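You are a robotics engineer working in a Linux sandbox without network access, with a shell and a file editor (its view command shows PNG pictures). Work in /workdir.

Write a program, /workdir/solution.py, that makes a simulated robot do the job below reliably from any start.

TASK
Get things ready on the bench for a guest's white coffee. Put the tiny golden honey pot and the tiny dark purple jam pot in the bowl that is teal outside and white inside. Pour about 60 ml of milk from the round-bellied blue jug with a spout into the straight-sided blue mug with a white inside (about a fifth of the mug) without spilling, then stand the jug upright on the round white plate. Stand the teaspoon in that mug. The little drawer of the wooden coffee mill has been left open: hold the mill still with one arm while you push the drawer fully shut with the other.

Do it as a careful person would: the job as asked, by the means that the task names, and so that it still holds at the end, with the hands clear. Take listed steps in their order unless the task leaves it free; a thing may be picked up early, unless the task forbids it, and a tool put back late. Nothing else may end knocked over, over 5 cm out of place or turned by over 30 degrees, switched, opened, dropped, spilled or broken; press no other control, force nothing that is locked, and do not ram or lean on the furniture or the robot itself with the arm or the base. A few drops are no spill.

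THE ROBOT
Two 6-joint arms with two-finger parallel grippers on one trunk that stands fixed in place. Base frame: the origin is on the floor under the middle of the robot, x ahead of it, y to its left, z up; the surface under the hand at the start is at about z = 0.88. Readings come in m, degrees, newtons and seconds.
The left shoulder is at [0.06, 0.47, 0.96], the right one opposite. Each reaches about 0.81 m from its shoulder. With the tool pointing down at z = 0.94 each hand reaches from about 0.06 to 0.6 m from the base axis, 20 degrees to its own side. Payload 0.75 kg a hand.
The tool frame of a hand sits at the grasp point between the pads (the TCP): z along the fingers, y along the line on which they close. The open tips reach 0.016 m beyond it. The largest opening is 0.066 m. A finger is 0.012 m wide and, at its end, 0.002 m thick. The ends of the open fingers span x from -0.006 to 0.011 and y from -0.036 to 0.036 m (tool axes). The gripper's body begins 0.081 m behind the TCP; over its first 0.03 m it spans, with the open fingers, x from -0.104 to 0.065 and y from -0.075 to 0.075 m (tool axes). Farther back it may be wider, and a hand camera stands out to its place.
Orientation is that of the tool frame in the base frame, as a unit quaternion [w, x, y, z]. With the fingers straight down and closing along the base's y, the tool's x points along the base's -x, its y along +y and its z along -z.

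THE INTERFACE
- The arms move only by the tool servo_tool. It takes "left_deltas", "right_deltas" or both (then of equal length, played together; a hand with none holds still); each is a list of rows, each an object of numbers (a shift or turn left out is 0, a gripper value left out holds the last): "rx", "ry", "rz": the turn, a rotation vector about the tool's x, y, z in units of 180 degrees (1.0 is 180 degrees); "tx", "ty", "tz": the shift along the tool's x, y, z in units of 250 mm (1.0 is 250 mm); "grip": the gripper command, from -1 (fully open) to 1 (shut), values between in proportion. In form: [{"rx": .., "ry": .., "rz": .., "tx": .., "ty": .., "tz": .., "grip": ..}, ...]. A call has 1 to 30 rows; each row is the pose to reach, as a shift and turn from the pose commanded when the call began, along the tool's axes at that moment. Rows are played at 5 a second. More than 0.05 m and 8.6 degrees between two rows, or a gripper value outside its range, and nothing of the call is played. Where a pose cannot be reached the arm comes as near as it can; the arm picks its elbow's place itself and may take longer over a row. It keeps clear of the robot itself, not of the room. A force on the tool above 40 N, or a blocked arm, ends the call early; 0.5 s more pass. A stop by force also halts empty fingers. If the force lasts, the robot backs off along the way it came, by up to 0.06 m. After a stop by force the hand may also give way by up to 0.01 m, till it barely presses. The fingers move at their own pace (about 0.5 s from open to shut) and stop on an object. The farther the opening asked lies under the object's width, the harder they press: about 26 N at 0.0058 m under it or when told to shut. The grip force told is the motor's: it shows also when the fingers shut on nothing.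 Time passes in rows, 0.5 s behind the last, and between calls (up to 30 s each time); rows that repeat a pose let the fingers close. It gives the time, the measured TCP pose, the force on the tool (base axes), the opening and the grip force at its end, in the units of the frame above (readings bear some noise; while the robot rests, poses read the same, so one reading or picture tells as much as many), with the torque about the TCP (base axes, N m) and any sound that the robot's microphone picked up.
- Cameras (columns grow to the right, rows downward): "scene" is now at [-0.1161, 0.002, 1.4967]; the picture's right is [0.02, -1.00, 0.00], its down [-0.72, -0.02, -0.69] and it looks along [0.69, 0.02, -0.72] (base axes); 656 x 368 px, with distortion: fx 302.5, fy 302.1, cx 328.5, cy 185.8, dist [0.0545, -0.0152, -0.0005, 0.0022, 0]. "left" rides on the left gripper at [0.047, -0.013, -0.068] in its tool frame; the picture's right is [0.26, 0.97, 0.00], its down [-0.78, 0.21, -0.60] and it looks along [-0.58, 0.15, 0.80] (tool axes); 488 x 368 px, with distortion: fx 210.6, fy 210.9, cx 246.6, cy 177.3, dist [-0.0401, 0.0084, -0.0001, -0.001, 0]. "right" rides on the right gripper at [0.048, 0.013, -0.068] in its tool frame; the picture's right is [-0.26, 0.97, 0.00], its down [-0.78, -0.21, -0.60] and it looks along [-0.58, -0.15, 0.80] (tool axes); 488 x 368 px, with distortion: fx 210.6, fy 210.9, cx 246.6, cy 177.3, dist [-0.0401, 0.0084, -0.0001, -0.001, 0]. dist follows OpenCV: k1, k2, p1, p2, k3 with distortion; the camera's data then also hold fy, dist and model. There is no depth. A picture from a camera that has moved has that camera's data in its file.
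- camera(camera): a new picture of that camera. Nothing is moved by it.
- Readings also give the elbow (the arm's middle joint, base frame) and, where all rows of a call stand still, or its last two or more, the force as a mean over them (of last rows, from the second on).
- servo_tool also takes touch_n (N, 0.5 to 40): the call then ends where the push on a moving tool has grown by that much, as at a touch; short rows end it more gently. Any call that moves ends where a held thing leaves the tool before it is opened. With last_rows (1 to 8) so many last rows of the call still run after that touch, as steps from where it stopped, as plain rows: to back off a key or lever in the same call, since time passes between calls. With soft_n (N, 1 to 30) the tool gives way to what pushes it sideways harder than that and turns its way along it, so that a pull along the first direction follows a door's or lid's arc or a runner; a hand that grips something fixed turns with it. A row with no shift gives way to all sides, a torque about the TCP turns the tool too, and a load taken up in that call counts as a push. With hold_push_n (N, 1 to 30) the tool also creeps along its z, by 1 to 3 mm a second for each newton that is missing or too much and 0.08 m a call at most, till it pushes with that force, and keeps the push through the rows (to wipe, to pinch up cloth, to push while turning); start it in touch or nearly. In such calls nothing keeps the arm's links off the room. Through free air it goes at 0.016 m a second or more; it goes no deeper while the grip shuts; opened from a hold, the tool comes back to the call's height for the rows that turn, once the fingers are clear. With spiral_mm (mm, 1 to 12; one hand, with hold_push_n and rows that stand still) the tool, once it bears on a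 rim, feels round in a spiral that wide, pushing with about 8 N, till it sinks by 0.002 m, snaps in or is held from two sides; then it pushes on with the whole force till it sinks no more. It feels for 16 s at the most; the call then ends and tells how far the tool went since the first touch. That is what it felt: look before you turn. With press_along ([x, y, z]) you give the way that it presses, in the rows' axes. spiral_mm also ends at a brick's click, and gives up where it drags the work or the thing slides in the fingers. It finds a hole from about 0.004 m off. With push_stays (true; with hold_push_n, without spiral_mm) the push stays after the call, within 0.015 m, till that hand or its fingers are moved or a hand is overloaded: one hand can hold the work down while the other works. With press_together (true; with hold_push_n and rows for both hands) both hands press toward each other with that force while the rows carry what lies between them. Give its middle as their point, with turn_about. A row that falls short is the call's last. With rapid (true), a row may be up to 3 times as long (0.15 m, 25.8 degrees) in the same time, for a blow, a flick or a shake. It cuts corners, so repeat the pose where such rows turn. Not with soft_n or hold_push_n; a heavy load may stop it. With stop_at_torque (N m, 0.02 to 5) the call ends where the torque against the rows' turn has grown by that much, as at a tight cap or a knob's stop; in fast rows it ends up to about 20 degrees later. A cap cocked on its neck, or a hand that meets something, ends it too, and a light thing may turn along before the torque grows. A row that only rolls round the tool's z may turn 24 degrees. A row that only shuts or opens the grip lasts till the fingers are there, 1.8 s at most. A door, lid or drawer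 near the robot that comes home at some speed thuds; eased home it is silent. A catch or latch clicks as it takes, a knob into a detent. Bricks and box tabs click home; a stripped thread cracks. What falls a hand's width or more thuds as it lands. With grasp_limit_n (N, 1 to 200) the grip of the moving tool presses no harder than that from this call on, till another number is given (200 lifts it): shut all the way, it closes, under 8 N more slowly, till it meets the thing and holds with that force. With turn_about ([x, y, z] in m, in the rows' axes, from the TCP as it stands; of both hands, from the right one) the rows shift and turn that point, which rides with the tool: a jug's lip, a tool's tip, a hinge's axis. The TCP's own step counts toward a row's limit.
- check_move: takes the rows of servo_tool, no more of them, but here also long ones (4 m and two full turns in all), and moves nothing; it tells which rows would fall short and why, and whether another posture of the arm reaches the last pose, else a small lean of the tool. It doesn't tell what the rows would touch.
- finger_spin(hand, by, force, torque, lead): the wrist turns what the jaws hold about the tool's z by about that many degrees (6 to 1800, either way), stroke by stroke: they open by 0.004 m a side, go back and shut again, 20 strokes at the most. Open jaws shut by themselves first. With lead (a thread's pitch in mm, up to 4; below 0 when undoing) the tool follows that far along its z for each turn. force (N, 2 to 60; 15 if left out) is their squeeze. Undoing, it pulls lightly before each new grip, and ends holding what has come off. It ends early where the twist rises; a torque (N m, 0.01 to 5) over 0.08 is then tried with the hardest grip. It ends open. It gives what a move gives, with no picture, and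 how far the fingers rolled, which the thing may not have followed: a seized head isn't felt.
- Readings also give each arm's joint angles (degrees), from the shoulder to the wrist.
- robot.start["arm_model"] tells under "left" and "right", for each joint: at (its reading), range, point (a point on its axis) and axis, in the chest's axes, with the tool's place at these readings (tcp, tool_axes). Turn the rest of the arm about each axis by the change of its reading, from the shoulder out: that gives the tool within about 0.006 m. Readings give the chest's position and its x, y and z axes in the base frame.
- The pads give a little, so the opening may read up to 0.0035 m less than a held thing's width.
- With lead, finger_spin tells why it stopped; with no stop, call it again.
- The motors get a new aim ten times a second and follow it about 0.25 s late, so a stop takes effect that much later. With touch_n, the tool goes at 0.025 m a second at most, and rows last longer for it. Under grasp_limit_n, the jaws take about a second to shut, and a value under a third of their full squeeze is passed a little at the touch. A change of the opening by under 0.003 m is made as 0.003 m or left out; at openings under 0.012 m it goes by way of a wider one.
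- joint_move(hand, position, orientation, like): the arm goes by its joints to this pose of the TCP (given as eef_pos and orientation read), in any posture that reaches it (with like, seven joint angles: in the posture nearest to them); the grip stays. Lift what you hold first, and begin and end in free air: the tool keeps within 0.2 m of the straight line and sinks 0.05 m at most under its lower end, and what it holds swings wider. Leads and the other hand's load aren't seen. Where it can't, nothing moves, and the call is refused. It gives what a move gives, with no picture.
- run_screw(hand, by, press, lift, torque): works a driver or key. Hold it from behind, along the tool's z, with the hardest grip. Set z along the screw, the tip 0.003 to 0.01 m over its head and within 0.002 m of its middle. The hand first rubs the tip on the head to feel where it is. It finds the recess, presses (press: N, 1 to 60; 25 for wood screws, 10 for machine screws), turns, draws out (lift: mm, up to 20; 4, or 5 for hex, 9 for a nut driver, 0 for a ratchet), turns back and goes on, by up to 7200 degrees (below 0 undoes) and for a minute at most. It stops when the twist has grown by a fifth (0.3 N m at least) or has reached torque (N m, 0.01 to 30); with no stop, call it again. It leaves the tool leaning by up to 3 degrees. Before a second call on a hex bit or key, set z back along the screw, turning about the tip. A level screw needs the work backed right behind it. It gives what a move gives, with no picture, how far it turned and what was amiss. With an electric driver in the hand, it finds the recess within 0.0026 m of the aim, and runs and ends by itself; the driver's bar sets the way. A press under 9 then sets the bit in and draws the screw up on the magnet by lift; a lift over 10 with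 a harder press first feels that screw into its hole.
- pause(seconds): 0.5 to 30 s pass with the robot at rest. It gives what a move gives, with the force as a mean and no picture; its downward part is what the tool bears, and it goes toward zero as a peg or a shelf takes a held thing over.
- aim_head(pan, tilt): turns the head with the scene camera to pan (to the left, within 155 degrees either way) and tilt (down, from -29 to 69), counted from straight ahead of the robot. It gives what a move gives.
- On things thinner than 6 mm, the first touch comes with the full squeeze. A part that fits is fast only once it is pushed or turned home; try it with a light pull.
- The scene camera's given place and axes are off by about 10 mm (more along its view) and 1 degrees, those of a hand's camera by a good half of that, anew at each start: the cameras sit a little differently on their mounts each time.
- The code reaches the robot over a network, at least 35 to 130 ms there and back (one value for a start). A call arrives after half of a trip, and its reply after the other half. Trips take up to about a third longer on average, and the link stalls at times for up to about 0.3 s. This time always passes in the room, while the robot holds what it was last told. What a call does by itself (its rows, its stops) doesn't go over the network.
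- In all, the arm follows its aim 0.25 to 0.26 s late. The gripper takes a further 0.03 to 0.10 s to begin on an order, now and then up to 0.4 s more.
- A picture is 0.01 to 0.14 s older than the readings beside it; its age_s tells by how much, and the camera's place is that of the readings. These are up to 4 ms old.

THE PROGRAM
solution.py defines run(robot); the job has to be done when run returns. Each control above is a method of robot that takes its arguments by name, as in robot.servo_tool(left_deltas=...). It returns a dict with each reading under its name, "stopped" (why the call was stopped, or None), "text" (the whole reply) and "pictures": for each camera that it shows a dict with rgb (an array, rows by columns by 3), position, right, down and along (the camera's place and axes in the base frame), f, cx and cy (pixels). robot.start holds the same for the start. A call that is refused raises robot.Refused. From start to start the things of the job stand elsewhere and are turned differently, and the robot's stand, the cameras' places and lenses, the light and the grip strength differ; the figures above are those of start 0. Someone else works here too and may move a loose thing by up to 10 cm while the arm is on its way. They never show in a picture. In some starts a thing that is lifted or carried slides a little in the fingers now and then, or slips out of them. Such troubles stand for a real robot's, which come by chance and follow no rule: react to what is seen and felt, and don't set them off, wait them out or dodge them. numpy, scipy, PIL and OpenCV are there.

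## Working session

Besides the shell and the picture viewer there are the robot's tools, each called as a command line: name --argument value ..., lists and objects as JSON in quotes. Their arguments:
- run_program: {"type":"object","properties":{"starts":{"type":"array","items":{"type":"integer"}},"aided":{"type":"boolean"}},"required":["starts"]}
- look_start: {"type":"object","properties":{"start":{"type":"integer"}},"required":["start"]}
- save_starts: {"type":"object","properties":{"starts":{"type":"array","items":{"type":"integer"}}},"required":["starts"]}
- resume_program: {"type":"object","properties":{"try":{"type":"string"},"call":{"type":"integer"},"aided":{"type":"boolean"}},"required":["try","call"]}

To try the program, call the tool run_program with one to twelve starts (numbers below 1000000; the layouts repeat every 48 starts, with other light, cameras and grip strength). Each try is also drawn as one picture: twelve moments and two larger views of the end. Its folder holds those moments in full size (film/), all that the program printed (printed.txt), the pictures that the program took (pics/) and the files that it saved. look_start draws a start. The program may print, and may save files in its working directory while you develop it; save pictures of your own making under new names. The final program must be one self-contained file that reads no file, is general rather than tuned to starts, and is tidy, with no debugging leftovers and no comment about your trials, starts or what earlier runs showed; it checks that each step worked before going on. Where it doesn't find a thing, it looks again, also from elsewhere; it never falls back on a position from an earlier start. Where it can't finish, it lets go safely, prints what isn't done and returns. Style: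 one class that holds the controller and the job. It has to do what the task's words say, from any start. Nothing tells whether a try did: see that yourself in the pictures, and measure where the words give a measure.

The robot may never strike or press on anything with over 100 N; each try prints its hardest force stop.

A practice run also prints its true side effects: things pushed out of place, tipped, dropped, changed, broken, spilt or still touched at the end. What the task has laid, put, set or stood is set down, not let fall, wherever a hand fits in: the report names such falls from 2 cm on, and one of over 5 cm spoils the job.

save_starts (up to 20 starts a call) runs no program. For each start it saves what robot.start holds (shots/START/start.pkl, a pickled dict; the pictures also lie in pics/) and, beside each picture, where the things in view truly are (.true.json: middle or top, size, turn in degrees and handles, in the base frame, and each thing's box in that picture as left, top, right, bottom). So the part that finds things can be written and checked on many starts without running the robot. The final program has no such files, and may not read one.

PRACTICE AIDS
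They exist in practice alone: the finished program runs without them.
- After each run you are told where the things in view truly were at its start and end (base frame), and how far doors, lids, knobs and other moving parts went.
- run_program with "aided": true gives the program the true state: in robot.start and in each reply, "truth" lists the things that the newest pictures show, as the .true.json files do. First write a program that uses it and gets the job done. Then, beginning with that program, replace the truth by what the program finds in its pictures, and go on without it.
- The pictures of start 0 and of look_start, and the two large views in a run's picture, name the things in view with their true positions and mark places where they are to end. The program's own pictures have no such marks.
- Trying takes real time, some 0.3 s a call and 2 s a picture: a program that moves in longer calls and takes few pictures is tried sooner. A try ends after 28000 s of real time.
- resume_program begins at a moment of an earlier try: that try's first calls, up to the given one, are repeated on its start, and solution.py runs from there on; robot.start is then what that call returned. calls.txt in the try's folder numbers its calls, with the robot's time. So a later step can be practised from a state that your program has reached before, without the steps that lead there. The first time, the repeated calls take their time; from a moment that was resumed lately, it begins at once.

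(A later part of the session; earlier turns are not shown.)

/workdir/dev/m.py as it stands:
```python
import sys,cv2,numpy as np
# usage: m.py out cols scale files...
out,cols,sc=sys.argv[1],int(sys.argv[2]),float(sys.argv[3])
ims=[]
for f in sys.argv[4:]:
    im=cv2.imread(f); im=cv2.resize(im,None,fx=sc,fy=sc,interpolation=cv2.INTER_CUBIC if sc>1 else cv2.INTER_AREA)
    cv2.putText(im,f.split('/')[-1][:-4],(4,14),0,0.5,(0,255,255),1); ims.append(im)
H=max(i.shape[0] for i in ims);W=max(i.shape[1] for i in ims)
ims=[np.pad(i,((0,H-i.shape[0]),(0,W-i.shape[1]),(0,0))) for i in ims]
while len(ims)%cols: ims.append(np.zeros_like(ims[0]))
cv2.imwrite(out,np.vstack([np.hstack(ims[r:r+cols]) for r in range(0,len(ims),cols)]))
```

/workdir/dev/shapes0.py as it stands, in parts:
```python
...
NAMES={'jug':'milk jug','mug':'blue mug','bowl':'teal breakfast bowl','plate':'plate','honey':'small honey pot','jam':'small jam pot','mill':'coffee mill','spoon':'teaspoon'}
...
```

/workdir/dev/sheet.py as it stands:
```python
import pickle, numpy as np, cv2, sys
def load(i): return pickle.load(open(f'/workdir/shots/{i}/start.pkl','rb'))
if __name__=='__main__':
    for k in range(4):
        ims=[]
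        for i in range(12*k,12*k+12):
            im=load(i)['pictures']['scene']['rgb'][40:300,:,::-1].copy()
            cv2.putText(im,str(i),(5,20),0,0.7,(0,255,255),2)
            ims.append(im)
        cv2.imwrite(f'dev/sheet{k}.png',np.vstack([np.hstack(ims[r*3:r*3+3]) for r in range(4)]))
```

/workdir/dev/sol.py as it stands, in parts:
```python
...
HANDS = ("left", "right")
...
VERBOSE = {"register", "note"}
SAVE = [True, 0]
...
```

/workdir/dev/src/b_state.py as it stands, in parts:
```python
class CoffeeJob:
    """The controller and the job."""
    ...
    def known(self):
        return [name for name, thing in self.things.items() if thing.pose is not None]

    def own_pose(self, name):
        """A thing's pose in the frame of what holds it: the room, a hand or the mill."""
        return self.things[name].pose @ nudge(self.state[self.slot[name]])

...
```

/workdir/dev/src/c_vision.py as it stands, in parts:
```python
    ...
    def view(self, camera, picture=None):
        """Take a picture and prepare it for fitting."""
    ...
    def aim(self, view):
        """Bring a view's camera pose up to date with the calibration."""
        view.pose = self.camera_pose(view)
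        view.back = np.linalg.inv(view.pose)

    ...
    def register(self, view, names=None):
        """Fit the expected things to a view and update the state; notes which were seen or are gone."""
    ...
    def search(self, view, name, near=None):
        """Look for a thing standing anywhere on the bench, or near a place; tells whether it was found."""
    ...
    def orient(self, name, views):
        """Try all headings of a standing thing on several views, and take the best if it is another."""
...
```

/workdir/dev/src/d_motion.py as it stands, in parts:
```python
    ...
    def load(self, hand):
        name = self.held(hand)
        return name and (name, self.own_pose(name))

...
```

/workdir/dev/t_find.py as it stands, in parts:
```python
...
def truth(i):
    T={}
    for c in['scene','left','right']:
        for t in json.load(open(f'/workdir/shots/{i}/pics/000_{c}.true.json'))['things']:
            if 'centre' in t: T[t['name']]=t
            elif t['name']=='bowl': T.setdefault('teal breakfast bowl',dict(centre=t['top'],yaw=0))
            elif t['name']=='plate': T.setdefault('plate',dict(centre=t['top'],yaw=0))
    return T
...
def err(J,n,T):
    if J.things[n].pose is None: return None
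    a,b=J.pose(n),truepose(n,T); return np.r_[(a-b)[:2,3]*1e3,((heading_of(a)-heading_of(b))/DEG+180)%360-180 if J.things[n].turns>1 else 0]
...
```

run_program --starts '[2,7,18,26,30,37,38,42,47,54,55,58]'

```text
start 2: the program ran to its end; ended at 6 s after 6 calls; force stops 0; side effects: none; picture: runs/007_start2/film.png
truly, at the start (base frame, m): small honey pot middle [0.428, 0.118, 0.9], turned -155.0 degrees; bowl top [0.407, 0.38, 0.887], turned 129.0 degrees; small jam pot middle [0.512, 0.236, 0.9], turned 154.0 degrees; milk jug middle [0.38, 0.003, 0.93], turned -76.0 degrees; blue mug middle [0.461, -0.13, 0.924], turned 180.0 degrees; plate top [0.414, -0.426, 0.885], turned 94.0 degrees; coffee mill middle [0.573, 0.057, 0.978], turned -62.0 degrees; coffee mill drawer middle [0.51, 0.024, 0.921], slid to 0.06 (shut 0.0, open 0.075); teaspoon middle [0.38, -0.249, 0.887], turned 174.0 degrees; coffee mill crank middle [0.601, 0.004, 1.101], turned to 0.0 degrees (shut 0.0, open 360.0); teal breakfast bowl middle [0.407, 0.38, 0.911], turned 129.0 degrees; plate middle [0.414, -0.426, 0.891], turned 94.0 degrees
truly, at the end (base frame, m): small honey pot middle [0.428, 0.118, 0.9], turned -155.0 degrees; bowl top [0.407, 0.38, 0.887], turned 129.0 degrees; small jam pot middle [0.512, 0.236, 0.9], turned 154.0 degrees; milk jug middle [0.38, 0.003, 0.93], turned -76.0 degrees; blue mug middle [0.461, -0.13, 0.924], turned 180.0 degrees; plate top [0.414, -0.426, 0.885], turned 94.0 degrees; coffee mill middle [0.573, 0.057, 0.978], turned -62.0 degrees; coffee mill drawer middle [0.51, 0.024, 0.921], slid to 0.06 (shut 0.0, open 0.075); teaspoon middle [0.38, -0.249, 0.887], turned 174.0 degrees; mug top [0.48, -0.13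, 0.886], turned 180.0 degrees; teal breakfast bowl middle [0.407, 0.38, 0.911], turned 129.0 degrees; plate middle [0.414, -0.426, 0.891], turned 94.0 degrees; orange half middle [0.629, 0.321, 0.912], turned -67.0 degrees; lettuce leaf middle [0.629, -0.313, 0.893], turned -90.0 degrees; orange half middle [0.63, 0.403, 0.912], turned 58.0 degrees; orange half middle [0.631, 0.238, 0.912], turned 8.0 degrees
truly, parts that move: coffee mill drawer slides from 0 (shut) to 75 (open) mm: 60 at the start, 60 to 60 on the way, 60 at the end; coffee mill crank turns from 0 (shut) to 360 (open) degrees: 0 at the start, 0 to 0 on the way, 0 at the end
time: 5.8
left_eef_pos: [0.2925, 0.3303, 1.1439]
left_orientation: [0.243, 0.513, 0.807, -0.163]
left_ft_force: [7.4, -1.3, 6.0]
left_wrist_torque: [0.13, 0.23, -0.09]
left_width: 0.066
left_gripper_force: 0.1
left_joint angles: [11.3, -30.8, 0.0, 108.9, 27.5, 81.7, -52.7]
left_elbow: [-0.04, 0.49, 1.248]
right_eef_pos: [0.2926, -0.3298, 1.1435]
right_orientation: [0.242, -0.513, 0.807, 0.164]
right_ft_force: [9.7, 2.6, 7.7]
right_wrist_torque: [-0.23, 0.31, 0.1]
right_width: 0.066
right_gripper_force: 0.1
right_joint angles: [11.3, -30.7, 0.0, 109.0, 27.7, 81.7, -52.7]
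right_elbow: [-0.0401, -0.4902, 1.248]
chest position: [0.0001, 0.0, 0.9599]
chest axes: [[1.0, 0.0, 0.0], [0.0, 1.0, 0.0], [0.0, 0.0, 1.0]]
head pan, tilt: [0.0, 46.1]

start 7: the program ran to its end; ended at 6 s after 6 calls; force stops 0; side effects: none; picture: runs/007_start7/film.png
truly, at the start (base frame, m): small honey pot middle [0.579, 0.21, 0.9], turned -73.0 degrees; bowl top [0.474, 0.439, 0.887], turned -25.0 degrees; small jam pot middle [0.475, 0.136, 0.9], turned 97.0 degrees; milk jug middle [0.423, 0.035, 0.93], turned 23.0 degrees; blue mug middle [0.511, -0.13, 0.924], turned 180.0 degrees; plate top [0.51, -0.31, 0.885], turned 0.0 degrees; coffee mill middle [0.6, 0.06, 0.978], turned -90.0 degrees; coffee mill drawer middle [0.529, 0.06, 0.921], slid to 0.06 (shut 0.0, open 0.075); teaspoon middle [0.42, -0.15, 0.887], turned -90.0 degrees; coffee mill crank middle [0.6, 0.0, 1.101], turned to 0.0 degrees (shut 0.0, open 360.0); plate middle [0.51, -0.31, 0.891], turned 0.0 degrees
truly, at the end (base frame, m): small honey pot middle [0.579, 0.21, 0.9], turned -73.0 degrees; bowl top [0.474, 0.439, 0.887], turned -25.0 degrees; small jam pot middle [0.475, 0.136, 0.9], turned 97.0 degrees; milk jug middle [0.423, 0.035, 0.93], turned 23.0 degrees; blue mug middle [0.511, -0.13, 0.924], turned 180.0 degrees; plate top [0.51, -0.31, 0.885], turned 0.0 degrees; coffee mill middle [0.6, 0.06, 0.978], turned -90.0 degrees; coffee mill drawer middle [0.529, 0.06, 0.921], slid to 0.06 (shut 0.0, open 0.075); teaspoon middle [0.42, -0.15, 0.887], turned -90.0 degrees; mug top [0.53, -0.13, 0.886], turned 180.0 degrees; teal breakfast bowl middle [0.474, 0.439, 0.911], turned -25.0 degrees; plate middle [0.51, -0.31, 0.891], turned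 0.0 degrees; orange half middle [0.679, 0.321, 0.912], turned -67.0 degrees
truly, parts that move: coffee mill drawer slides from 0 (shut) to 75 (open) mm: 60 at the start, 60 to 60 on the way, 60 at the end; coffee mill crank turns from 0 (shut) to 360 (open) degrees: 0 at the start, 0 to 0 on the way, 0 at the end
time: 5.5
left_eef_pos: [0.2928, 0.3294, 1.1444]
left_orientation: [0.24, 0.512, 0.808, -0.163]
left_ft_force: [7.2, -2.4, 6.6]
left_wrist_torque: [0.17, 0.31, -0.1]
left_width: 0.0661
left_gripper_force: 0.0
left_joint angles: [11.6, -30.5, 0.0, 108.6, 27.3, 82.0, -52.1]
left_elbow: [-0.0391, 0.4899, 1.2492]
right_eef_pos: [0.293, -0.3302, 1.1444]
right_orientation: [0.24, -0.511, 0.809, 0.163]
right_ft_force: [9.7, 3.6, 8.2]
right_wrist_torque: [-0.22, 0.26, 0.06]
right_width: 0.0661
right_gripper_force: 0.0
right_joint angles: [11.5, -30.5, 0.0, 108.6, 27.3, 82.0, -52.2]
right_elbow: [-0.0388, -0.4902, 1.2491]
chest position: [-0.0, -0.0, 0.9599]
chest axes: [[1.0, 0.0, 0.0], [0.0, 1.0, 0.0], [0.0, 0.0, 1.0]]
head pan, tilt: [-0.1, 45.9]

start 18: the program ran to its end; ended at 5 s after 6 calls; force stops 0; side effects: none; picture: runs/007_start18/film.png
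truly, at the start (base frame, m): small honey pot middle [0.474, 0.229, 0.9], turned 9.0 degrees; bowl top [0.474, 0.438, 0.887], turned -56.0 degrees; small jam pot middle [0.549, 0.229, 0.9], turned -43.0 degrees; milk jug middle [0.447, 0.028, 0.93], turned 178.0 degrees; blue mug middle [0.511, -0.08, 0.924], turned 180.0 degrees; plate top [0.489, -0.301, 0.885], turned 4.0 degrees; coffee mill middle [0.6, 0.11, 0.978], turned -90.0 degrees; coffee mill drawer middle [0.529, 0.11, 0.921], slid to 0.06 (shut 0.0, open 0.075); teaspoon middle [0.42, -0.1, 0.887], turned -90.0 degrees; coffee mill crank middle [0.6, 0.05, 1.101], turned to 0.0 degrees (shut 0.0, open 360.0); plate middle [0.489, -0.301, 0.891], turned 4.0 degrees
truly, at the end (base frame, m): small honey pot middle [0.474, 0.229, 0.9], turned 9.0 degrees; bowl top [0.474, 0.438, 0.887], turned -56.0 degrees; small jam pot middle [0.549, 0.229, 0.9], turned -43.0 degrees; milk jug middle [0.447, 0.028, 0.93], turned 178.0 degrees; blue mug middle [0.511, -0.08, 0.924], turned 180.0 degrees; plate top [0.489, -0.301, 0.885], turned 4.0 degrees; coffee mill middle [0.6, 0.11, 0.978], turned -90.0 degrees; coffee mill drawer middle [0.529, 0.11, 0.921], slid to 0.06 (shut 0.0, open 0.075); teaspoon middle [0.42, -0.1, 0.887], turned -90.0 degrees; mug top [0.53, -0.08, 0.886], turned 180.0 degrees; teal breakfast bowl middle [0.474, 0.438, 0.911], turned -56.0 degrees; plate middle [0.489, -0.301, 0.891], turned 4.0 degrees; coffee mill crank middle [0.6, 0.05, 1.101], turned to 0.0 degrees (shut 0.0, open 360.0)
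truly, parts that move: coffee mill drawer slides from 0 (shut) to 75 (open) mm: 60 at the start, 60 to 60 on the way, 60 at the end; coffee mill crank turns from 0 (shut) to 360 (open) degrees: 0 at the start, 0 to 0 on the way, 0 at the end
time: 4.7
left_eef_pos: [0.2927, 0.3299, 1.1438]
left_orientation: [0.24, 0.512, 0.809, -0.161]
left_ft_force: [7.9, -2.5, 8.2]
left_wrist_torque: [0.23, 0.32, -0.11]
left_width: 0.066
left_gripper_force: 0.1
left_joint angles: [11.6, -30.6, 0.0, 108.7, 27.2, 81.9, -52.2]
left_elbow: [-0.039, 0.4901, 1.2491]
right_eef_pos: [0.2928, -0.3319, 1.1447]
right_orientation: [0.242, -0.509, 0.81, 0.162]
right_ft_force: [9.3, -0.1, 8.4]
right_wrist_torque: [-0.27, 0.37, 0.17]
right_width: 0.066
right_gripper_force: 0.0
right_joint angles: [11.2, -30.8, 0.0, 108.8, 27.2, 81.9, -52.1]
right_elbow: [-0.0399, -0.4902, 1.248]
chest position: [0.0001, -0.0001, 0.9602]
chest axes: [[1.0, 0.0, 0.0], [0.0, 1.0, 0.0], [0.0, 0.0, 1.0]]
head pan, tilt: [0.0, 46.0]

start 26: the program ran to its end; ended at 5 s after 6 calls; force stops 0; side effects: none; picture: runs/007_start26/film.png
truly, at the start (base frame, m): small honey pot middle [0.29, 0.098, 0.9], turned -103.0 degrees; bowl top [0.28, 0.269, 0.887], turned -180.0 degrees; small jam pot middle [0.388, 0.241, 0.9], turned -7.0 degrees; milk jug middle [0.331, -0.013, 0.93], turned 8.0 degrees; blue mug middle [0.361, -0.13, 0.924], turned 180.0 degrees; plate top [0.36, -0.31, 0.885], turned 0.0 degrees; coffee mill middle [0.509, 0.076, 0.978], turned -164.0 degrees; coffee mill drawer middle [0.49, 0.144, 0.921], slid to 0.06 (shut 0.0, open 0.075); teaspoon middle [0.27, -0.15, 0.887], turned -90.0 degrees; mug top [0.38, -0.13, 0.886], turned 180.0 degrees; coffee mill crank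 middle [0.451, 0.06, 1.101], turned to 0.0 degrees (shut 0.0, open 360.0); teal breakfast bowl middle [0.28, 0.269, 0.911], turned -180.0 degrees; plate middle [0.36, -0.31, 0.891], turned 0.0 degrees; lettuce leaf middle [0.529, -0.313, 0.893], turned -90.0 degrees; orange half middle [0.531, 0.238, 0.912], turned 8.0 degrees; orange half middle [0.529, 0.321, 0.912], turned -67.0 degrees
truly, at the end (base frame, m): small honey pot middle [0.29, 0.098, 0.9], turned -103.0 degrees; bowl top [0.28, 0.269, 0.887], turned -180.0 degrees; small jam pot middle [0.388, 0.241, 0.9], turned -7.0 degrees; milk jug middle [0.331, -0.013, 0.93], turned 8.0 degrees; blue mug middle [0.361, -0.13, 0.924], turned 180.0 degrees; plate top [0.36, -0.31, 0.885], turned 0.0 degrees; coffee mill middle [0.509, 0.076, 0.978], turned -164.0 degrees; coffee mill drawer middle [0.49, 0.144, 0.921], slid to 0.06 (shut 0.0, open 0.075); teaspoon middle [0.27, -0.15, 0.887], turned -90.0 degrees; mug top [0.38, -0.13, 0.886], turned 180.0 degrees; teal breakfast bowl middle [0.28, 0.269, 0.911], turned -180.0 degrees; plate middle [0.36, -0.31, 0.891], turned 0.0 degrees; coffee mill crank middle [0.451, 0.06, 1.101], turned to 0.0 degrees (shut 0.0, open 360.0); orange half middle [0.529, 0.321, 0.912], turned -67.0 degrees; lettuce leaf middle [0.529, -0.313, 0.893], turned -90.0 degrees; orange half middle [0.53, 0.403, 0.912], turned 58.0 degrees
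truly, parts that move: coffee mill drawer slides from 0 (shut) to 75 (open) mm: 60 at the start, 60 to 60 on the way, 60 at the end; coffee mill crank turns from 0 (shut) to 360 (open) degrees: 0 at the start, 0 to 0 on the way, 0 at the end
time: 5.0
left_eef_pos: [0.2923, 0.33, 1.1436]
left_orientation: [0.242, 0.511, 0.808, -0.163]
left_ft_force: [9.7, -2.0, 6.7]
left_wrist_torque: [0.18, 0.31, -0.09]
left_width: 0.0661
left_gripper_force: 0.2
left_joint angles: [11.4, -30.8, 0.0, 109.1, 27.5, 81.7, -52.5]
left_elbow: [-0.04, 0.49, 1.248]
right_eef_pos: [0.2932, -0.3309, 1.1446]
right_orientation: [0.241, -0.511, 0.809, 0.163]
right_ft_force: [9.5, 0.0, 6.8]
right_wrist_torque: [-0.2, 0.32, 0.11]
right_width: 0.0661
right_gripper_force: 0.1
right_joint angles: [11.2, -30.6, 0.0, 108.6, 27.5, 82.0, -52.4]
right_elbow: [-0.0391, -0.49, 1.249]
chest position: [-0.0, -0.0, 0.96]
chest axes: [[1.0, 0.0, 0.0], [0.0, 1.0, 0.0], [0.0, 0.0, 1.0]]
head pan, tilt: [0.0, 46.0]

start 30: the program ran to its end; ended at 5 s after 6 calls; force stops 0; side effects: none; picture: runs/007_start30/film.png
truly, at the start (base frame, m): small honey pot middle [0.306, 0.186, 0.9], turned -9.0 degrees; bowl top [0.415, 0.305, 0.887], turned -173.0 degrees; small jam pot middle [0.46, 0.137, 0.9], turned -69.0 degrees; milk jug middle [0.381, 0.012, 0.93], turned -47.0 degrees; blue mug middle [0.422, -0.161, 0.924], turned -164.0 degrees; plate top [0.41, -0.36, 0.885], turned 0.0 degrees; coffee mill middle [0.591, -0.016, 0.978], turned -103.0 degrees; coffee mill drawer middle [0.522, 0.0, 0.921], slid to 0.06 (shut 0.0, open 0.075); teaspoon middle [0.32, -0.2, 0.887], turned -90.0 degrees; teal breakfast bowl middle [0.415, 0.305, 0.911], turned -173.0 degrees; coffee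 mill crank middle [0.578, -0.075, 1.101], turned to 0.0 degrees (shut 0.0, open 360.0); egg middle [0.579, 0.502, 0.91], turned 161.0 degrees; plate middle [0.41, -0.36, 0.891], turned 0.0 degrees; egg middle [0.594, 0.544, 0.91], turned 95.0 degrees; orange half middle [0.58, 0.353, 0.912], turned 58.0 degrees; egg middle [0.595, 0.585, 0.91], turned 57.0 degrees
truly, at the end (base frame, m): small honey pot middle [0.306, 0.186, 0.9], turned -9.0 degrees; bowl top [0.415, 0.305, 0.887], turned -173.0 degrees; small jam pot middle [0.46, 0.137, 0.9], turned -69.0 degrees; milk jug middle [0.381, 0.012, 0.93], turned -47.0 degrees; blue mug middle [0.422, -0.161, 0.924], turned -164.0 degrees; plate top [0.41, -0.36, 0.885], turned 0.0 degrees; coffee mill middle [0.591, -0.016, 0.978], turned -103.0 degrees; coffee mill drawer middle [0.522, 0.0, 0.921], slid to 0.06 (shut 0.0, open 0.075); teaspoon middle [0.32, -0.2, 0.887], turned -90.0 degrees; mug top [0.44, -0.156, 0.886], turned -164.0 degrees; teal breakfast bowl middle [0.415, 0.305, 0.911], turned -173.0 degrees; plate middle [0.41, -0.36, 0.891], turned 0.0 degrees; orange half middle [0.58, 0.353, 0.912], turned 58.0 degrees; orange half middle [0.579, 0.271, 0.912], turned -67.0 degrees; lettuce leaf middle [0.579, -0.363, 0.893], turned -90.0 degrees; coffee mill crank middle [0.578, -0.075, 1.101], turned to 0.0 degrees (shut 0.0, open 360.0)
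truly, parts that move: coffee mill drawer slides from 0 (shut) to 75 (open) mm: 60 at the start, 60 to 60 on the way, 60 at the end; coffee mill crank turns from 0 (shut) to 360 (open) degrees: 0 at the start, 0 to 0 on the way, 0 at the end
time: 4.8
left_eef_pos: [0.293, 0.3312, 1.1443]
left_orientation: [0.24, 0.511, 0.81, -0.161]
left_ft_force: [9.6, -0.9, 7.3]
left_wrist_torque: [0.2, 0.28, -0.11]
left_width: 0.0661
left_gripper_force: 0.0
left_joint angles: [11.4, -30.6, 0.0, 108.7, 27.1, 81.9, -52.2]
left_elbow: [-0.04, 0.49, 1.2491]
right_eef_pos: [0.2922, -0.3302, 1.1442]
right_orientation: [0.242, -0.512, 0.808, 0.165]
right_ft_force: [8.1, 1.5, 7.1]
right_wrist_torque: [-0.14, 0.28, 0.13]
right_width: 0.0661
right_gripper_force: 0.1
right_joint angles: [11.3, -30.7, 0.0, 108.9, 27.6, 81.9, -52.6]
right_elbow: [-0.04, -0.49, 1.2479]
chest position: [0.0001, -0.0, 0.96]
chest axes: [[1.0, 0.0, 0.0], [0.0, 1.0, 0.0], [0.0, 0.0, 1.0]]
head pan, tilt: [-0.1, 45.9]

start 37: the program ran to its end; ended at 5 s after 6 calls; force stops 0; side effects: none; picture: runs/007_start37/film.png
truly, at the start (base frame, m): small honey pot middle [0.462, 0.137, 0.9], turned 35.0 degrees; bowl top [0.332, 0.402, 0.887], turned 99.0 degrees; small jam pot middle [0.467, 0.228, 0.9], turned -75.0 degrees; milk jug middle [0.321, 0.067, 0.93], turned 137.0 degrees; blue mug middle [0.406, -0.096, 0.924], turned 2.0 degrees; plate top [0.41, -0.26, 0.885], turned 0.0 degrees; coffee mill middle [0.637, 0.122, 0.978], turned -110.0 degrees; coffee mill drawer middle [0.57, 0.146, 0.921], slid to 0.06 (shut 0.0, open 0.075); teaspoon middle [0.32, -0.1, 0.887], turned -90.0 degrees; mug top [0.387, -0.097, 0.886], turned 2.0 degrees; teal breakfast bowl middle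 [0.332, 0.402, 0.911], turned 99.0 degrees; coffee mill crank middle [0.616, 0.065, 1.101], turned to 0.0 degrees (shut 0.0, open 360.0); plate middle [0.41, -0.26, 0.891], turned 0.0 degrees; orange half middle [0.581, 0.288, 0.912], turned 8.0 degrees; orange half middle [0.579, 0.371, 0.912], turned -67.0 degrees; lettuce leaf middle [0.579, -0.263, 0.893], turned -90.0 degrees
truly, at the end (base frame, m): small honey pot middle [0.462, 0.137, 0.9], turned 35.0 degrees; bowl top [0.332, 0.402, 0.887], turned 99.0 degrees; small jam pot middle [0.467, 0.228, 0.9], turned -75.0 degrees; milk jug middle [0.321, 0.067, 0.93], turned 137.0 degrees; blue mug middle [0.406, -0.096, 0.924], turned 2.0 degrees; plate top [0.41, -0.26, 0.885], turned 0.0 degrees; coffee mill middle [0.637, 0.122, 0.978], turned -110.0 degrees; coffee mill drawer middle [0.57, 0.146, 0.921], slid to 0.06 (shut 0.0, open 0.075); teaspoon middle [0.32, -0.1, 0.887], turned -90.0 degrees; mug top [0.387, -0.097, 0.886], turned 2.0 degrees; teal breakfast bowl middle [0.332, 0.402, 0.911], turned 99.0 degrees; plate middle [0.41, -0.26, 0.891], turned 0.0 degrees; orange half middle [0.579, 0.371, 0.912], turned -67.0 degrees; orange half middle [0.581, 0.288, 0.912], turned 8.0 degrees; orange half middle [0.58, 0.453, 0.912], turned 58.0 degrees; lettuce leaf middle [0.579, -0.263, 0.893], turned -90.0 degrees
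truly, parts that move: coffee mill drawer slides from 0 (shut) to 75 (open) mm: 60 at the start, 60 to 60 on the way, 60 at the end; coffee mill crank turns from 0 (shut) to 360 (open) degrees: 0 at the start, 0 to 0 on the way, 0 at the end
time: 4.8
left_eef_pos: [0.2922, 0.3297, 1.1445]
left_orientation: [0.243, 0.513, 0.807, -0.163]
left_ft_force: [7.4, -4.3, 5.5]
left_wrist_torque: [0.2, 0.24, -0.13]
left_width: 0.0659
left_gripper_force: 0.2
left_joint angles: [11.5, -30.8, 0.0, 108.9, 27.5, 81.7, -52.5]
left_elbow: [-0.04, 0.49, 1.2481]
right_eef_pos: [0.2931, -0.3311, 1.1442]
right_orientation: [0.241, -0.511, 0.809, 0.162]
right_ft_force: [8.8, -1.2, 8.9]
right_wrist_torque: [-0.2, 0.4, 0.12]
right_width: 0.0659
right_gripper_force: 0.1
right_joint angles: [11.3, -30.7, 0.0, 108.8, 27.3, 81.9, -52.4]
right_elbow: [-0.0403, -0.4899, 1.2479]
chest position: [-0.0, 0.0, 0.9599]
chest axes: [[1.0, 0.0, 0.0], [0.0, 1.0, 0.0], [0.0, 0.0, 1.0]]
head pan, tilt: [0.0, 46.0]

start 38: the program ran to its end; ended at 5 s after 6 calls; force stops 0; side effects: none; picture: runs/007_start38/film.png
truly, at the start (base frame, m): small honey pot middle [0.372, 0.237, 0.9], turned 100.0 degrees; bowl top [0.459, 0.448, 0.887], turned -128.0 degrees; small jam pot middle [0.491, 0.173, 0.9], turned 163.0 degrees; milk jug middle [0.372, 0.065, 0.93], turned -18.0 degrees; blue mug middle [0.461, -0.13, 0.924], turned 180.0 degrees; plate top [0.424, -0.353, 0.885], turned 175.0 degrees; coffee mill middle [0.55, 0.06, 0.978], turned -90.0 degrees; coffee mill drawer middle [0.479, 0.06, 0.921], slid to 0.06 (shut 0.0, open 0.075); teaspoon middle [0.37, -0.15, 0.887], turned -90.0 degrees; plate middle [0.424, -0.353, 0.891], turned 175.0 degrees; coffee mill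 crank middle [0.55, 0.0, 1.101], turned to 0.0 degrees (shut 0.0, open 360.0); lettuce leaf middle [0.629, -0.313, 0.893], turned -90.0 degrees
truly, at the end (base frame, m): small honey pot middle [0.372, 0.237, 0.9], turned 100.0 degrees; bowl top [0.459, 0.448, 0.887], turned -128.0 degrees; small jam pot middle [0.491, 0.173, 0.9], turned 163.0 degrees; milk jug middle [0.372, 0.065, 0.93], turned -18.0 degrees; blue mug middle [0.461, -0.13, 0.924], turned 180.0 degrees; plate top [0.424, -0.353, 0.885], turned 175.0 degrees; coffee mill middle [0.55, 0.06, 0.978], turned -90.0 degrees; coffee mill drawer middle [0.479, 0.06, 0.921], slid to 0.06 (shut 0.0, open 0.075); teaspoon middle [0.37, -0.15, 0.887], turned -90.0 degrees; mug top [0.48, -0.13, 0.886], turned 180.0 degrees; plate middle [0.424, -0.353, 0.891], turned 175.0 degrees; teal breakfast bowl middle [0.459, 0.448, 0.911], turned -128.0 degrees; orange half middle [0.629, 0.321, 0.912], turned -67.0 degrees; lettuce leaf middle [0.629, -0.313, 0.893], turned -90.0 degrees; orange half middle [0.63, 0.403, 0.912], turned 58.0 degrees; coffee mill crank middle [0.55, 0.0, 1.101], turned to 0.0 degrees (shut 0.0, open 360.0)
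truly, parts that move: coffee mill drawer slides from 0 (shut) to 75 (open) mm: 60 at the start, 60 to 60 on the way, 60 at the end; coffee mill crank turns from 0 (shut) to 360 (open) degrees: 0 at the start, 0 to 0 on the way, 0 at the end
time: 5.0
left_eef_pos: [0.2922, 0.33, 1.1446]
left_orientation: [0.241, 0.512, 0.808, -0.163]
left_ft_force: [7.6, -1.6, 7.0]
left_wrist_torque: [0.2, 0.26, -0.08]
left_width: 0.066
left_gripper_force: 0.1
left_joint angles: [11.4, -30.6, 0.0, 108.7, 27.4, 82.0, -52.4]
left_elbow: [-0.0391, 0.4901, 1.2489]
right_eef_pos: [0.2939, -0.3304, 1.1437]
right_orientation: [0.241, -0.511, 0.809, 0.163]
right_ft_force: [8.2, 0.5, 6.8]
right_wrist_torque: [-0.25, 0.39, 0.16]
right_width: 0.066
right_gripper_force: 0.1
right_joint angles: [11.3, -30.4, 0.0, 108.7, 27.3, 81.8, -52.5]
right_elbow: [-0.039, -0.49, 1.2491]
chest position: [0.0001, -0.0001, 0.9601]
chest axes: [[1.0, 0.0, 0.0], [0.0, 1.0, 0.0], [0.0, 0.0, 1.0]]
head pan, tilt: [0.0, 45.9]

start 42: the program ran to its end; ended at 6 s after 6 calls; force stops 0; side effects: none; picture: runs/007_start42/film.png
truly, at the start (base frame, m): small honey pot middle [0.355, 0.187, 0.9], turned 73.0 degrees; bowl top [0.486, 0.419, 0.887], turned 179.0 degrees; small jam pot middle [0.467, 0.308, 0.9], turned 94.0 degrees; milk jug middle [0.358, 0.011, 0.93], turned -106.0 degrees; blue mug middle [0.461, -0.13, 0.924], turned 180.0 degrees; plate top [0.46, -0.31, 0.885], turned 0.0 degrees; coffee mill middle [0.591, 0.072, 0.978], turned -152.0 degrees; coffee mill drawer middle [0.558, 0.134, 0.921], slid to 0.06 (shut 0.0, open 0.075); teaspoon middle [0.37, -0.15, 0.887], turned -90.0 degrees; mug top [0.48, -0.13, 0.886], turned 180.0 degrees; coffee mill crank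 middle [0.538, 0.044, 1.101], turned to 0.0 degrees (shut 0.0, open 360.0); plate middle [0.46, -0.31, 0.891], turned 0.0 degrees; teal breakfast bowl middle [0.486, 0.419, 0.911], turned 179.0 degrees; orange half middle [0.631, 0.238, 0.912], turned 8.0 degrees; orange half middle [0.629, 0.321, 0.912], turned -67.0 degrees
truly, at the end (base frame, m): small honey pot middle [0.355, 0.187, 0.9], turned 73.0 degrees; bowl top [0.486, 0.419, 0.887], turned 179.0 degrees; small jam pot middle [0.467, 0.308, 0.9], turned 94.0 degrees; milk jug middle [0.358, 0.011, 0.93], turned -106.0 degrees; blue mug middle [0.461, -0.13, 0.924], turned 180.0 degrees; plate top [0.46, -0.31, 0.885], turned 0.0 degrees; coffee mill middle [0.591, 0.072, 0.978], turned -152.0 degrees; coffee mill drawer middle [0.558, 0.134, 0.921], slid to 0.06 (shut 0.0, open 0.075); teaspoon middle [0.37, -0.15, 0.887], turned -90.0 degrees; mug top [0.48, -0.13, 0.886], turned 180.0 degrees; plate middle [0.46, -0.31, 0.891], turned 0.0 degrees; teal breakfast bowl middle [0.486, 0.419, 0.911], turned 179.0 degrees; coffee mill crank middle [0.538, 0.044, 1.101], turned to 0.0 degrees (shut 0.0, open 360.0); orange half middle [0.629, 0.321, 0.912], turned -67.0 degrees; lettuce leaf middle [0.629, -0.313, 0.893], turned -90.0 degrees; orange half middle [0.63, 0.403, 0.912], turned 58.0 degrees
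truly, parts that move: coffee mill drawer slides from 0 (shut) to 75 (open) mm: 60 at the start, 60 to 60 on the way, 60 at the end; coffee mill crank turns from 0 (shut) to 360 (open) degrees: 0 at the start, 0 to 0 on the way, 0 at the end
time: 5.4
left_eef_pos: [0.293, 0.3294, 1.1445]
left_orientation: [0.242, 0.511, 0.808, -0.164]
left_ft_force: [7.6, -1.4, 6.4]
left_wrist_torque: [0.13, 0.28, -0.11]
left_width: 0.066
left_gripper_force: 0.2
left_joint angles: [11.5, -30.6, 0.0, 108.7, 27.5, 81.8, -52.3]
left_elbow: [-0.039, 0.4901, 1.2489]
right_eef_pos: [0.2923, -0.3297, 1.1451]
right_orientation: [0.24, -0.514, 0.807, 0.163]
right_ft_force: [9.0, 2.7, 9.0]
right_wrist_torque: [-0.21, 0.39, 0.13]
right_width: 0.066
right_gripper_force: 0.1
right_joint angles: [11.6, -30.6, 0.0, 108.5, 27.3, 82.1, -52.3]
right_elbow: [-0.0389, -0.4899, 1.249]
chest position: [0.0001, 0.0001, 0.9601]
chest axes: [[1.0, 0.0, 0.0], [0.0, 1.0, 0.0], [0.0, 0.0, 1.0]]
head pan, tilt: [0.0, 45.9]

start 47: the program ran to its end; ended at 5 s after 6 calls; force stops 0; side effects: none; picture: runs/007_start47/film.png
truly, at the start (base frame, m): small honey pot middle [0.344, 0.368, 0.9], turned 88.0 degrees; bowl top [0.379, 0.491, 0.887], turned 101.0 degrees; small jam pot middle [0.433, 0.181, 0.9], turned -177.0 degrees; milk jug middle [0.428, 0.03, 0.93], turned 0.0 degrees; blue mug middle [0.466, -0.071, 0.924], turned -170.0 degrees; plate top [0.46, -0.26, 0.885], turned 0.0 degrees; coffee mill middle [0.603, 0.114, 0.978], turned -125.0 degrees; coffee mill drawer middle [0.545, 0.154, 0.921], slid to 0.06 (shut 0.0, open 0.075); teaspoon middle [0.37, -0.1, 0.887], turned -90.0 degrees; mug top [0.484, -0.068, 0.886], turned -170.0 degrees; coffee mill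 crank middle [0.569, 0.064, 1.101], turned to 0.0 degrees (shut 0.0, open 360.0); plate middle [0.46, -0.26, 0.891], turned 0.0 degrees; teal breakfast bowl middle [0.379, 0.491, 0.911], turned 101.0 degrees; orange half middle [0.631, 0.288, 0.912], turned 8.0 degrees
truly, at the end (base frame, m): small honey pot middle [0.344, 0.368, 0.9], turned 88.0 degrees; bowl top [0.379, 0.491, 0.887], turned 101.0 degrees; small jam pot middle [0.433, 0.181, 0.9], turned -177.0 degrees; milk jug middle [0.428, 0.03, 0.93], turned 0.0 degrees; blue mug middle [0.466, -0.071, 0.924], turned -170.0 degrees; plate top [0.46, -0.26, 0.885], turned 0.0 degrees; coffee mill middle [0.603, 0.114, 0.978], turned -125.0 degrees; coffee mill drawer middle [0.545, 0.154, 0.921], slid to 0.06 (shut 0.0, open 0.075); teaspoon middle [0.37, -0.1, 0.887], turned -90.0 degrees; mug top [0.484, -0.068, 0.886], turned -170.0 degrees; teal breakfast bowl middle [0.379, 0.491, 0.911], turned 101.0 degrees; plate middle [0.46, -0.26, 0.891], turned 0.0 degrees; coffee mill crank middle [0.569, 0.064, 1.101], turned to 0.0 degrees (shut 0.0, open 360.0); orange half middle [0.629, 0.371, 0.912], turned -67.0 degrees; orange half middle [0.631, 0.288, 0.912], turned 8.0 degrees; lettuce leaf middle [0.629, -0.263, 0.893], turned -90.0 degrees
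truly, parts that move: coffee mill drawer slides from 0 (shut) to 75 (open) mm: 60 at the start, 60 to 60 on the way, 60 at the end; coffee mill crank turns from 0 (shut) to 360 (open) degrees: 0 at the start, 0 to 0 on the way, 0 at the end
time: 4.7
left_eef_pos: [0.2918, 0.3294, 1.1443]
left_orientation: [0.243, 0.512, 0.808, -0.163]
left_ft_force: [7.5, -3.5, 7.3]
left_wrist_torque: [0.19, 0.28, -0.05]
left_width: 0.0661
left_gripper_force: 0.1
left_joint angles: [11.5, -30.9, 0.0, 109.0, 27.5, 81.7, -52.5]
left_elbow: [-0.0411, 0.4909, 1.2481]
right_eef_pos: [0.2937, -0.3313, 1.1445]
right_orientation: [0.24, -0.511, 0.809, 0.163]
right_ft_force: [10.8, 0.9, 9.0]
right_wrist_torque: [-0.22, 0.38, 0.13]
right_width: 0.0661
right_gripper_force: 0.1
right_joint angles: [11.1, -30.4, 0.0, 108.5, 27.4, 82.2, -52.5]
right_elbow: [-0.0388, -0.4891, 1.2489]
chest position: [0.0, -0.0001, 0.9599]
chest axes: [[1.0, 0.0, 0.0], [0.0, 1.0, 0.0], [0.0, 0.0, 1.0]]
head pan, tilt: [0.0, 46.0]

start 54: the program ran to its end; ended at 6 s after 6 calls; force stops 0; side effects: none; picture: runs/007_start54/film.png
truly, at the start (base frame, m): small honey pot middle [0.386, 0.167, 0.9], turned -42.0 degrees; bowl top [0.382, 0.412, 0.887], turned 175.0 degrees; small jam pot middle [0.519, 0.236, 0.9], turned -101.0 degrees; milk jug middle [0.382, 0.012, 0.93], turned 131.0 degrees; blue mug middle [0.461, -0.13, 0.924], turned 180.0 degrees; plate top [0.46, -0.31, 0.885], turned 0.0 degrees; coffee mill middle [0.55, 0.06, 0.978], turned -90.0 degrees; coffee mill drawer middle [0.479, 0.06, 0.921], slid to 0.06 (shut 0.0, open 0.075); teaspoon middle [0.37, -0.15, 0.887], turned -90.0 degrees; coffee mill crank middle [0.55, 0.0, 1.101], turned to 0.0 degrees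 (shut 0.0, open 360.0); plate middle [0.46, -0.31, 0.891], turned 0.0 degrees; teal breakfast bowl middle [0.382, 0.412, 0.911], turned 175.0 degrees
truly, at the end (base frame, m): small honey pot middle [0.386, 0.167, 0.9], turned -42.0 degrees; bowl top [0.382, 0.412, 0.887], turned 175.0 degrees; small jam pot middle [0.519, 0.236, 0.9], turned -101.0 degrees; milk jug middle [0.382, 0.012, 0.93], turned 131.0 degrees; blue mug middle [0.461, -0.13, 0.924], turned 180.0 degrees; plate top [0.46, -0.31, 0.885], turned 0.0 degrees; coffee mill middle [0.55, 0.06, 0.978], turned -90.0 degrees; coffee mill drawer middle [0.479, 0.06, 0.921], slid to 0.06 (shut 0.0, open 0.075); teaspoon middle [0.37, -0.15, 0.887], turned -90.0 degrees; mug top [0.48, -0.13, 0.886], turned 180.0 degrees; teal breakfast bowl middle [0.382, 0.412, 0.911], turned 175.0 degrees; plate middle [0.46, -0.31, 0.891], turned 0.0 degrees; orange half middle [0.629, 0.321, 0.912], turned -67.0 degrees; coffee mill crank middle [0.55, 0.0, 1.101], turned to 0.0 degrees (shut 0.0, open 360.0); orange half middle [0.63, 0.403, 0.912], turned 58.0 degrees; lettuce leaf middle [0.629, -0.313, 0.893], turned -90.0 degrees
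truly, parts that move: coffee mill drawer slides from 0 (shut) to 75 (open) mm: 60 at the start, 60 to 60 on the way, 60 at the end; coffee mill crank turns from 0 (shut) to 360 (open) degrees: 0 at the start, 0 to 0 on the way, 0 at the end
time: 5.6
left_eef_pos: [0.2926, 0.33, 1.1448]
left_orientation: [0.242, 0.511, 0.809, -0.163]
left_ft_force: [8.8, -2.8, 7.1]
left_wrist_torque: [0.13, 0.24, -0.11]
left_width: 0.066
left_gripper_force: 0.0
left_joint angles: [11.4, -30.7, 0.0, 108.7, 27.4, 81.9, -52.2]
left_elbow: [-0.0401, 0.49, 1.248]
right_eef_pos: [0.2922, -0.3296, 1.1445]
right_orientation: [0.241, -0.511, 0.809, 0.163]
right_ft_force: [7.5, 3.6, 7.6]
right_wrist_torque: [-0.22, 0.32, 0.18]
right_width: 0.066
right_gripper_force: 0.0
right_joint angles: [11.6, -30.7, 0.0, 108.7, 27.3, 81.8, -52.0]
right_elbow: [-0.0399, -0.491, 1.2481]
chest position: [0.0, -0.0002, 0.9601]
chest axes: [[1.0, 0.0, 0.0], [0.0, 1.0, 0.0], [0.0, 0.0, 1.0]]
head pan, tilt: [0.1, 46.0]

start 55: the program ran to its end; ended at 6 s after 6 calls; force stops 0; side effects: none; picture: runs/007_start55/film.png
truly, at the start (base frame, m): small honey pot middle [0.579, 0.21, 0.9], turned -73.0 degrees; bowl top [0.474, 0.439, 0.887], turned -25.0 degrees; small jam pot middle [0.475, 0.136, 0.9], turned 97.0 degrees; milk jug middle [0.423, 0.035, 0.93], turned 23.0 degrees; blue mug middle [0.511, -0.13, 0.924], turned 180.0 degrees; plate top [0.51, -0.31, 0.885], turned 0.0 degrees; coffee mill middle [0.6, 0.06, 0.978], turned -90.0 degrees; coffee mill drawer middle [0.529, 0.06, 0.921], slid to 0.06 (shut 0.0, open 0.075); teaspoon middle [0.42, -0.15, 0.887], turned -90.0 degrees; mug top [0.53, -0.13, 0.886], turned 180.0 degrees; coffee mill crank middle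 [0.6, 0.0, 1.101], turned to 0.0 degrees (shut 0.0, open 360.0); plate middle [0.51, -0.31, 0.891], turned 0.0 degrees
truly, at the end (base frame, m): small honey pot middle [0.579, 0.21, 0.9], turned -73.0 degrees; bowl top [0.474, 0.439, 0.887], turned -25.0 degrees; small jam pot middle [0.475, 0.136, 0.9], turned 97.0 degrees; milk jug middle [0.423, 0.035, 0.93], turned 23.0 degrees; blue mug middle [0.511, -0.13, 0.924], turned 180.0 degrees; plate top [0.51, -0.31, 0.885], turned 0.0 degrees; coffee mill middle [0.6, 0.06, 0.978], turned -90.0 degrees; coffee mill drawer middle [0.529, 0.06, 0.921], slid to 0.06 (shut 0.0, open 0.075); teaspoon middle [0.42, -0.15, 0.887], turned -90.0 degrees; mug top [0.53, -0.13, 0.886], turned 180.0 degrees; teal breakfast bowl middle [0.474, 0.439, 0.911], turned -25.0 degrees; plate middle [0.51, -0.31, 0.891], turned 0.0 degrees; orange half middle [0.679, 0.321, 0.912], turned -67.0 degrees
truly, parts that move: coffee mill drawer slides from 0 (shut) to 75 (open) mm: 60 at the start, 60 to 60 on the way, 60 at the end; coffee mill crank turns from 0 (shut) to 360 (open) degrees: 0 at the start, 0 to 0 on the way, 0 at the end
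time: 5.8
left_eef_pos: [0.2926, 0.3301, 1.144]
left_orientation: [0.242, 0.512, 0.807, -0.164]
left_ft_force: [7.5, -2.4, 7.0]
left_wrist_torque: [0.16, 0.35, -0.08]
left_width: 0.0661
left_gripper_force: 0.0
left_joint angles: [11.3, -30.6, 0.0, 108.8, 27.7, 81.9, -52.7]
left_elbow: [-0.0401, 0.4901, 1.249]
right_eef_pos: [0.2928, -0.3304, 1.1447]
right_orientation: [0.242, -0.511, 0.808, 0.165]
right_ft_force: [9.8, 3.4, 9.0]
right_wrist_torque: [-0.23, 0.3, 0.1]
right_width: 0.0661
right_gripper_force: 0.0
right_joint angles: [11.3, -30.7, 0.0, 108.8, 27.6, 81.9, -52.5]
right_elbow: [-0.04, -0.4897, 1.2481]
chest position: [0.0, 0.0001, 0.96]
chest axes: [[1.0, 0.0, 0.0], [0.0, 1.0, 0.0], [0.0, 0.0, 1.0]]
head pan, tilt: [0.1, 45.9]

start 58: the program ran to its end; ended at 5 s after 6 calls; force stops 0; side effects: none; picture: runs/007_start58/film.png
truly, at the start (base frame, m): small honey pot middle [0.369, 0.308, 0.9], turned -39.0 degrees; bowl top [0.461, 0.47, 0.887], turned -47.0 degrees; small jam pot middle [0.488, 0.256, 0.9], turned 77.0 degrees; milk jug middle [0.381, 0.058, 0.93], turned -65.0 degrees; blue mug middle [0.461, -0.08, 0.924], turned 180.0 degrees; plate top [0.46, -0.26, 0.885], turned 0.0 degrees; coffee mill middle [0.55, 0.116, 0.978], turned -20.0 degrees; coffee mill drawer middle [0.525, 0.05, 0.921], slid to 0.06 (shut 0.0, open 0.075); teaspoon middle [0.37, -0.1, 0.887], turned -90.0 degrees; mug top [0.48, -0.08, 0.886], turned 180.0 degrees; coffee mill crank middle [0.606, 0.095, 1.101], turned to 0.0 degrees (shut 0.0, open 360.0); plate middle [0.46, -0.26, 0.891], turned 0.0 degrees
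truly, at the end (base frame, m): small honey pot middle [0.369, 0.308, 0.9], turned -39.0 degrees; bowl top [0.461, 0.47, 0.887], turned -47.0 degrees; small jam pot middle [0.488, 0.256, 0.9], turned 77.0 degrees; milk jug middle [0.381, 0.058, 0.93], turned -65.0 degrees; blue mug middle [0.461, -0.08, 0.924], turned 180.0 degrees; plate top [0.46, -0.26, 0.885], turned 0.0 degrees; coffee mill middle [0.55, 0.116, 0.978], turned -20.0 degrees; coffee mill drawer middle [0.525, 0.05, 0.921], slid to 0.06 (shut 0.0, open 0.075); teaspoon middle [0.37, -0.1, 0.887], turned -90.0 degrees; mug top [0.48, -0.08, 0.886], turned 180.0 degrees; plate middle [0.46, -0.26, 0.891], turned 0.0 degrees; teal breakfast bowl middle [0.461, 0.47, 0.911], turned -47.0 degrees; coffee mill crank middle [0.606, 0.095, 1.101], turned to 0.0 degrees (shut 0.0, open 360.0); orange half middle [0.629, 0.371, 0.912], turned -67.0 degrees; orange half middle [0.631, 0.288, 0.912], turned 8.0 degrees; lettuce leaf middle [0.629, -0.263, 0.893], turned -90.0 degrees
truly, parts that move: coffee mill drawer slides from 0 (shut) to 75 (open) mm: 60 at the start, 60 to 60 on the way, 60 at the end; coffee mill crank turns from 0 (shut) to 360 (open) degrees: 0 at the start, 0 to 0 on the way, 0 at the end
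time: 5.1
left_eef_pos: [0.292, 0.3297, 1.1448]
left_orientation: [0.243, 0.511, 0.808, -0.163]
left_ft_force: [7.8, -3.0, 7.0]
left_wrist_torque: [0.22, 0.33, -0.14]
left_width: 0.0659
left_gripper_force: 0.0
left_joint angles: [11.5, -30.9, 0.0, 108.9, 27.4, 81.7, -52.2]
left_elbow: [-0.041, 0.4911, 1.2479]
right_eef_pos: [0.2932, -0.3314, 1.1444]
right_orientation: [0.242, -0.508, 0.811, 0.162]
right_ft_force: [10.0, 0.1, 8.7]
right_wrist_torque: [-0.22, 0.35, 0.12]
right_width: 0.0659
right_gripper_force: 0.1
right_joint angles: [11.2, -30.7, 0.0, 108.8, 27.4, 81.9, -52.2]
right_elbow: [-0.04, -0.4899, 1.248]
chest position: [-0.0002, -0.0001, 0.96]
chest axes: [[1.0, 0.0, 0.0], [0.0, 1.0, 0.0], [0.0, 0.0, 1.0]]
head pan, tilt: [0.1, 46.0]
```

```bash
ls /workdir/runs
```

```text
004_start0
005_start0
006_start13
006_start37
007_start18
007_start2
007_start26
007_start30
007_start37
007_start38
007_start42
007_start47
007_start54
007_start55
007_start58
007_start7
```

```bash
cd /workdir/dev
cat > t_look.py <<'EOF'
import glob
from t_find import *
def looks():
    for f in sorted(glob.glob('/workdir/runs/007_start*/look.pkl'),key=lambda f:int(f.split('start')[1].split('/')[0])):
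        yield int(f.split('start')[1].split('/')[0]), pickle.load(open(f,'rb'))
if __name__=='__main__':
  want=[int(a) for a in sys.argv[1:]]
  if want: sol.VERBOSE.update(['candidate','orient','register']); sol.SAVE[0]=True
  for i,L in looks():
    if want and i not in want: continue
    t0=time.time(); T=truth(i); J=CoffeeJob(Record(start=L['now']))
    V=[J.view(c,L['pics'][c]['pictures'][c]) for c in ('scene',)+HANDS]; out=''
    for w in V[1:]: J.register(w,['fingers']); out+=f" {w.seen.get('fingers',0):.2f}"
    for n in J.things:
        if n!='drawer': J.search(V[0],n)
    J.register(V[0])
    for n in ['mill','mug','jug']:
        if n in J.known(): J.orient(n,V)
    for w in V:
        J.aim(w); J.register(w)
        if w.gone: out+=f' | {w.camera} gone {w.gone}'
    for n in NAMES:
        e=err(J,n,T)
        if e is None: out+=f' {n} MISSING'
        elif np.abs(e[:2]).max()>25 or abs(e[2])>6: out+=f' {n} {e.round()}'
    e=np.array([err(J,n,T) if J.things[n].pose is not None else [np.nan]*3 for n in NAMES])
    print(i,out,'| after',np.abs(e[:,:2]).max(1).round(),'drawer',(J.own_pose('drawer')[1,3]*1e3).round(),round(time.time()-t0,1))
EOF
python t_look.py; cd ../runs; python ../dev/m.py ../dev/v.png 3 1 007_start{7,26,58}/pics/*.png; ls 007_start7/pics
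```

```text
2  0.90 0.97 | right gone ['bowl', 'honey'] spoon [205. 765.  52.] | after [  9.  10.  10.  10.  10.  10.  11. 765.] drawer -60.0 2.8
7  0.94 0.52 honey MISSING jam MISSING spoon [  72. -414. -140.] | after [  7.   7.   7.   7.  nan  nan   9. 414.] drawer -58.0 2.6
18  0.96 0.44 | right gone ['bowl', 'honey'] mug [ 13.   2. 163.] | after [14. 13. 12. 15. 14. 14. 16. 15.] drawer -52.0 2.8
26  0.94 0.94 | right gone ['honey'] jug [  3.  -4. 151.] jam MISSING | after [ 4.  5.  7.  3.  4. nan  6.  3.] drawer -58.0 2.8
30  0.97 1.00 | after [3. 4. 3. 7. 1. 3. 4. 5.] drawer -59.0 2.8
37  0.97 0.85 | after [5. 4. 5. 5. 6. 6. 8. 3.] drawer -55.0 2.8
38  0.96 0.85 | right gone ['honey', 'jam'] | after [6. 8. 9. 6. 7. 7. 8. 6.] drawer -58.0 2.7
42  0.93 0.88 | after [1. 0. 4. 1. 2. 4. 2. 1.] drawer -60.0 2.8
47  0.92 0.96 | right gone ['bowl', 'honey'] jam MISSING | after [ 8.  9. 15.  8. 13. nan 10.  7.] drawer -60.0 2.9
54  0.98 0.91 | right gone ['jam'] | after [10.  6.  9.  6.  9. 11. 10.  6.] drawer -48.0 2.8
55  0.80 0.51 spoon [  -1.   94. -174.] | after [ 5.  4.  6.  5.  8.  6.  7. 94.] drawer -58.0 2.8
58  0.95 0.91 | left gone ['honey'] | right gone ['honey', 'spoon'] spoon [ -18.   95. -166.] | after [ 5.  5.  9.  4.  7.  7.  6. 95.] drawer -59.0 2.7
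000_left.json
000_left.png
000_right.json
000_right.png
000_scene.json
000_scene.png
005_scene.json
005_scene.png
006_left.json
006_left.png
007_right.json
007_right.png
```

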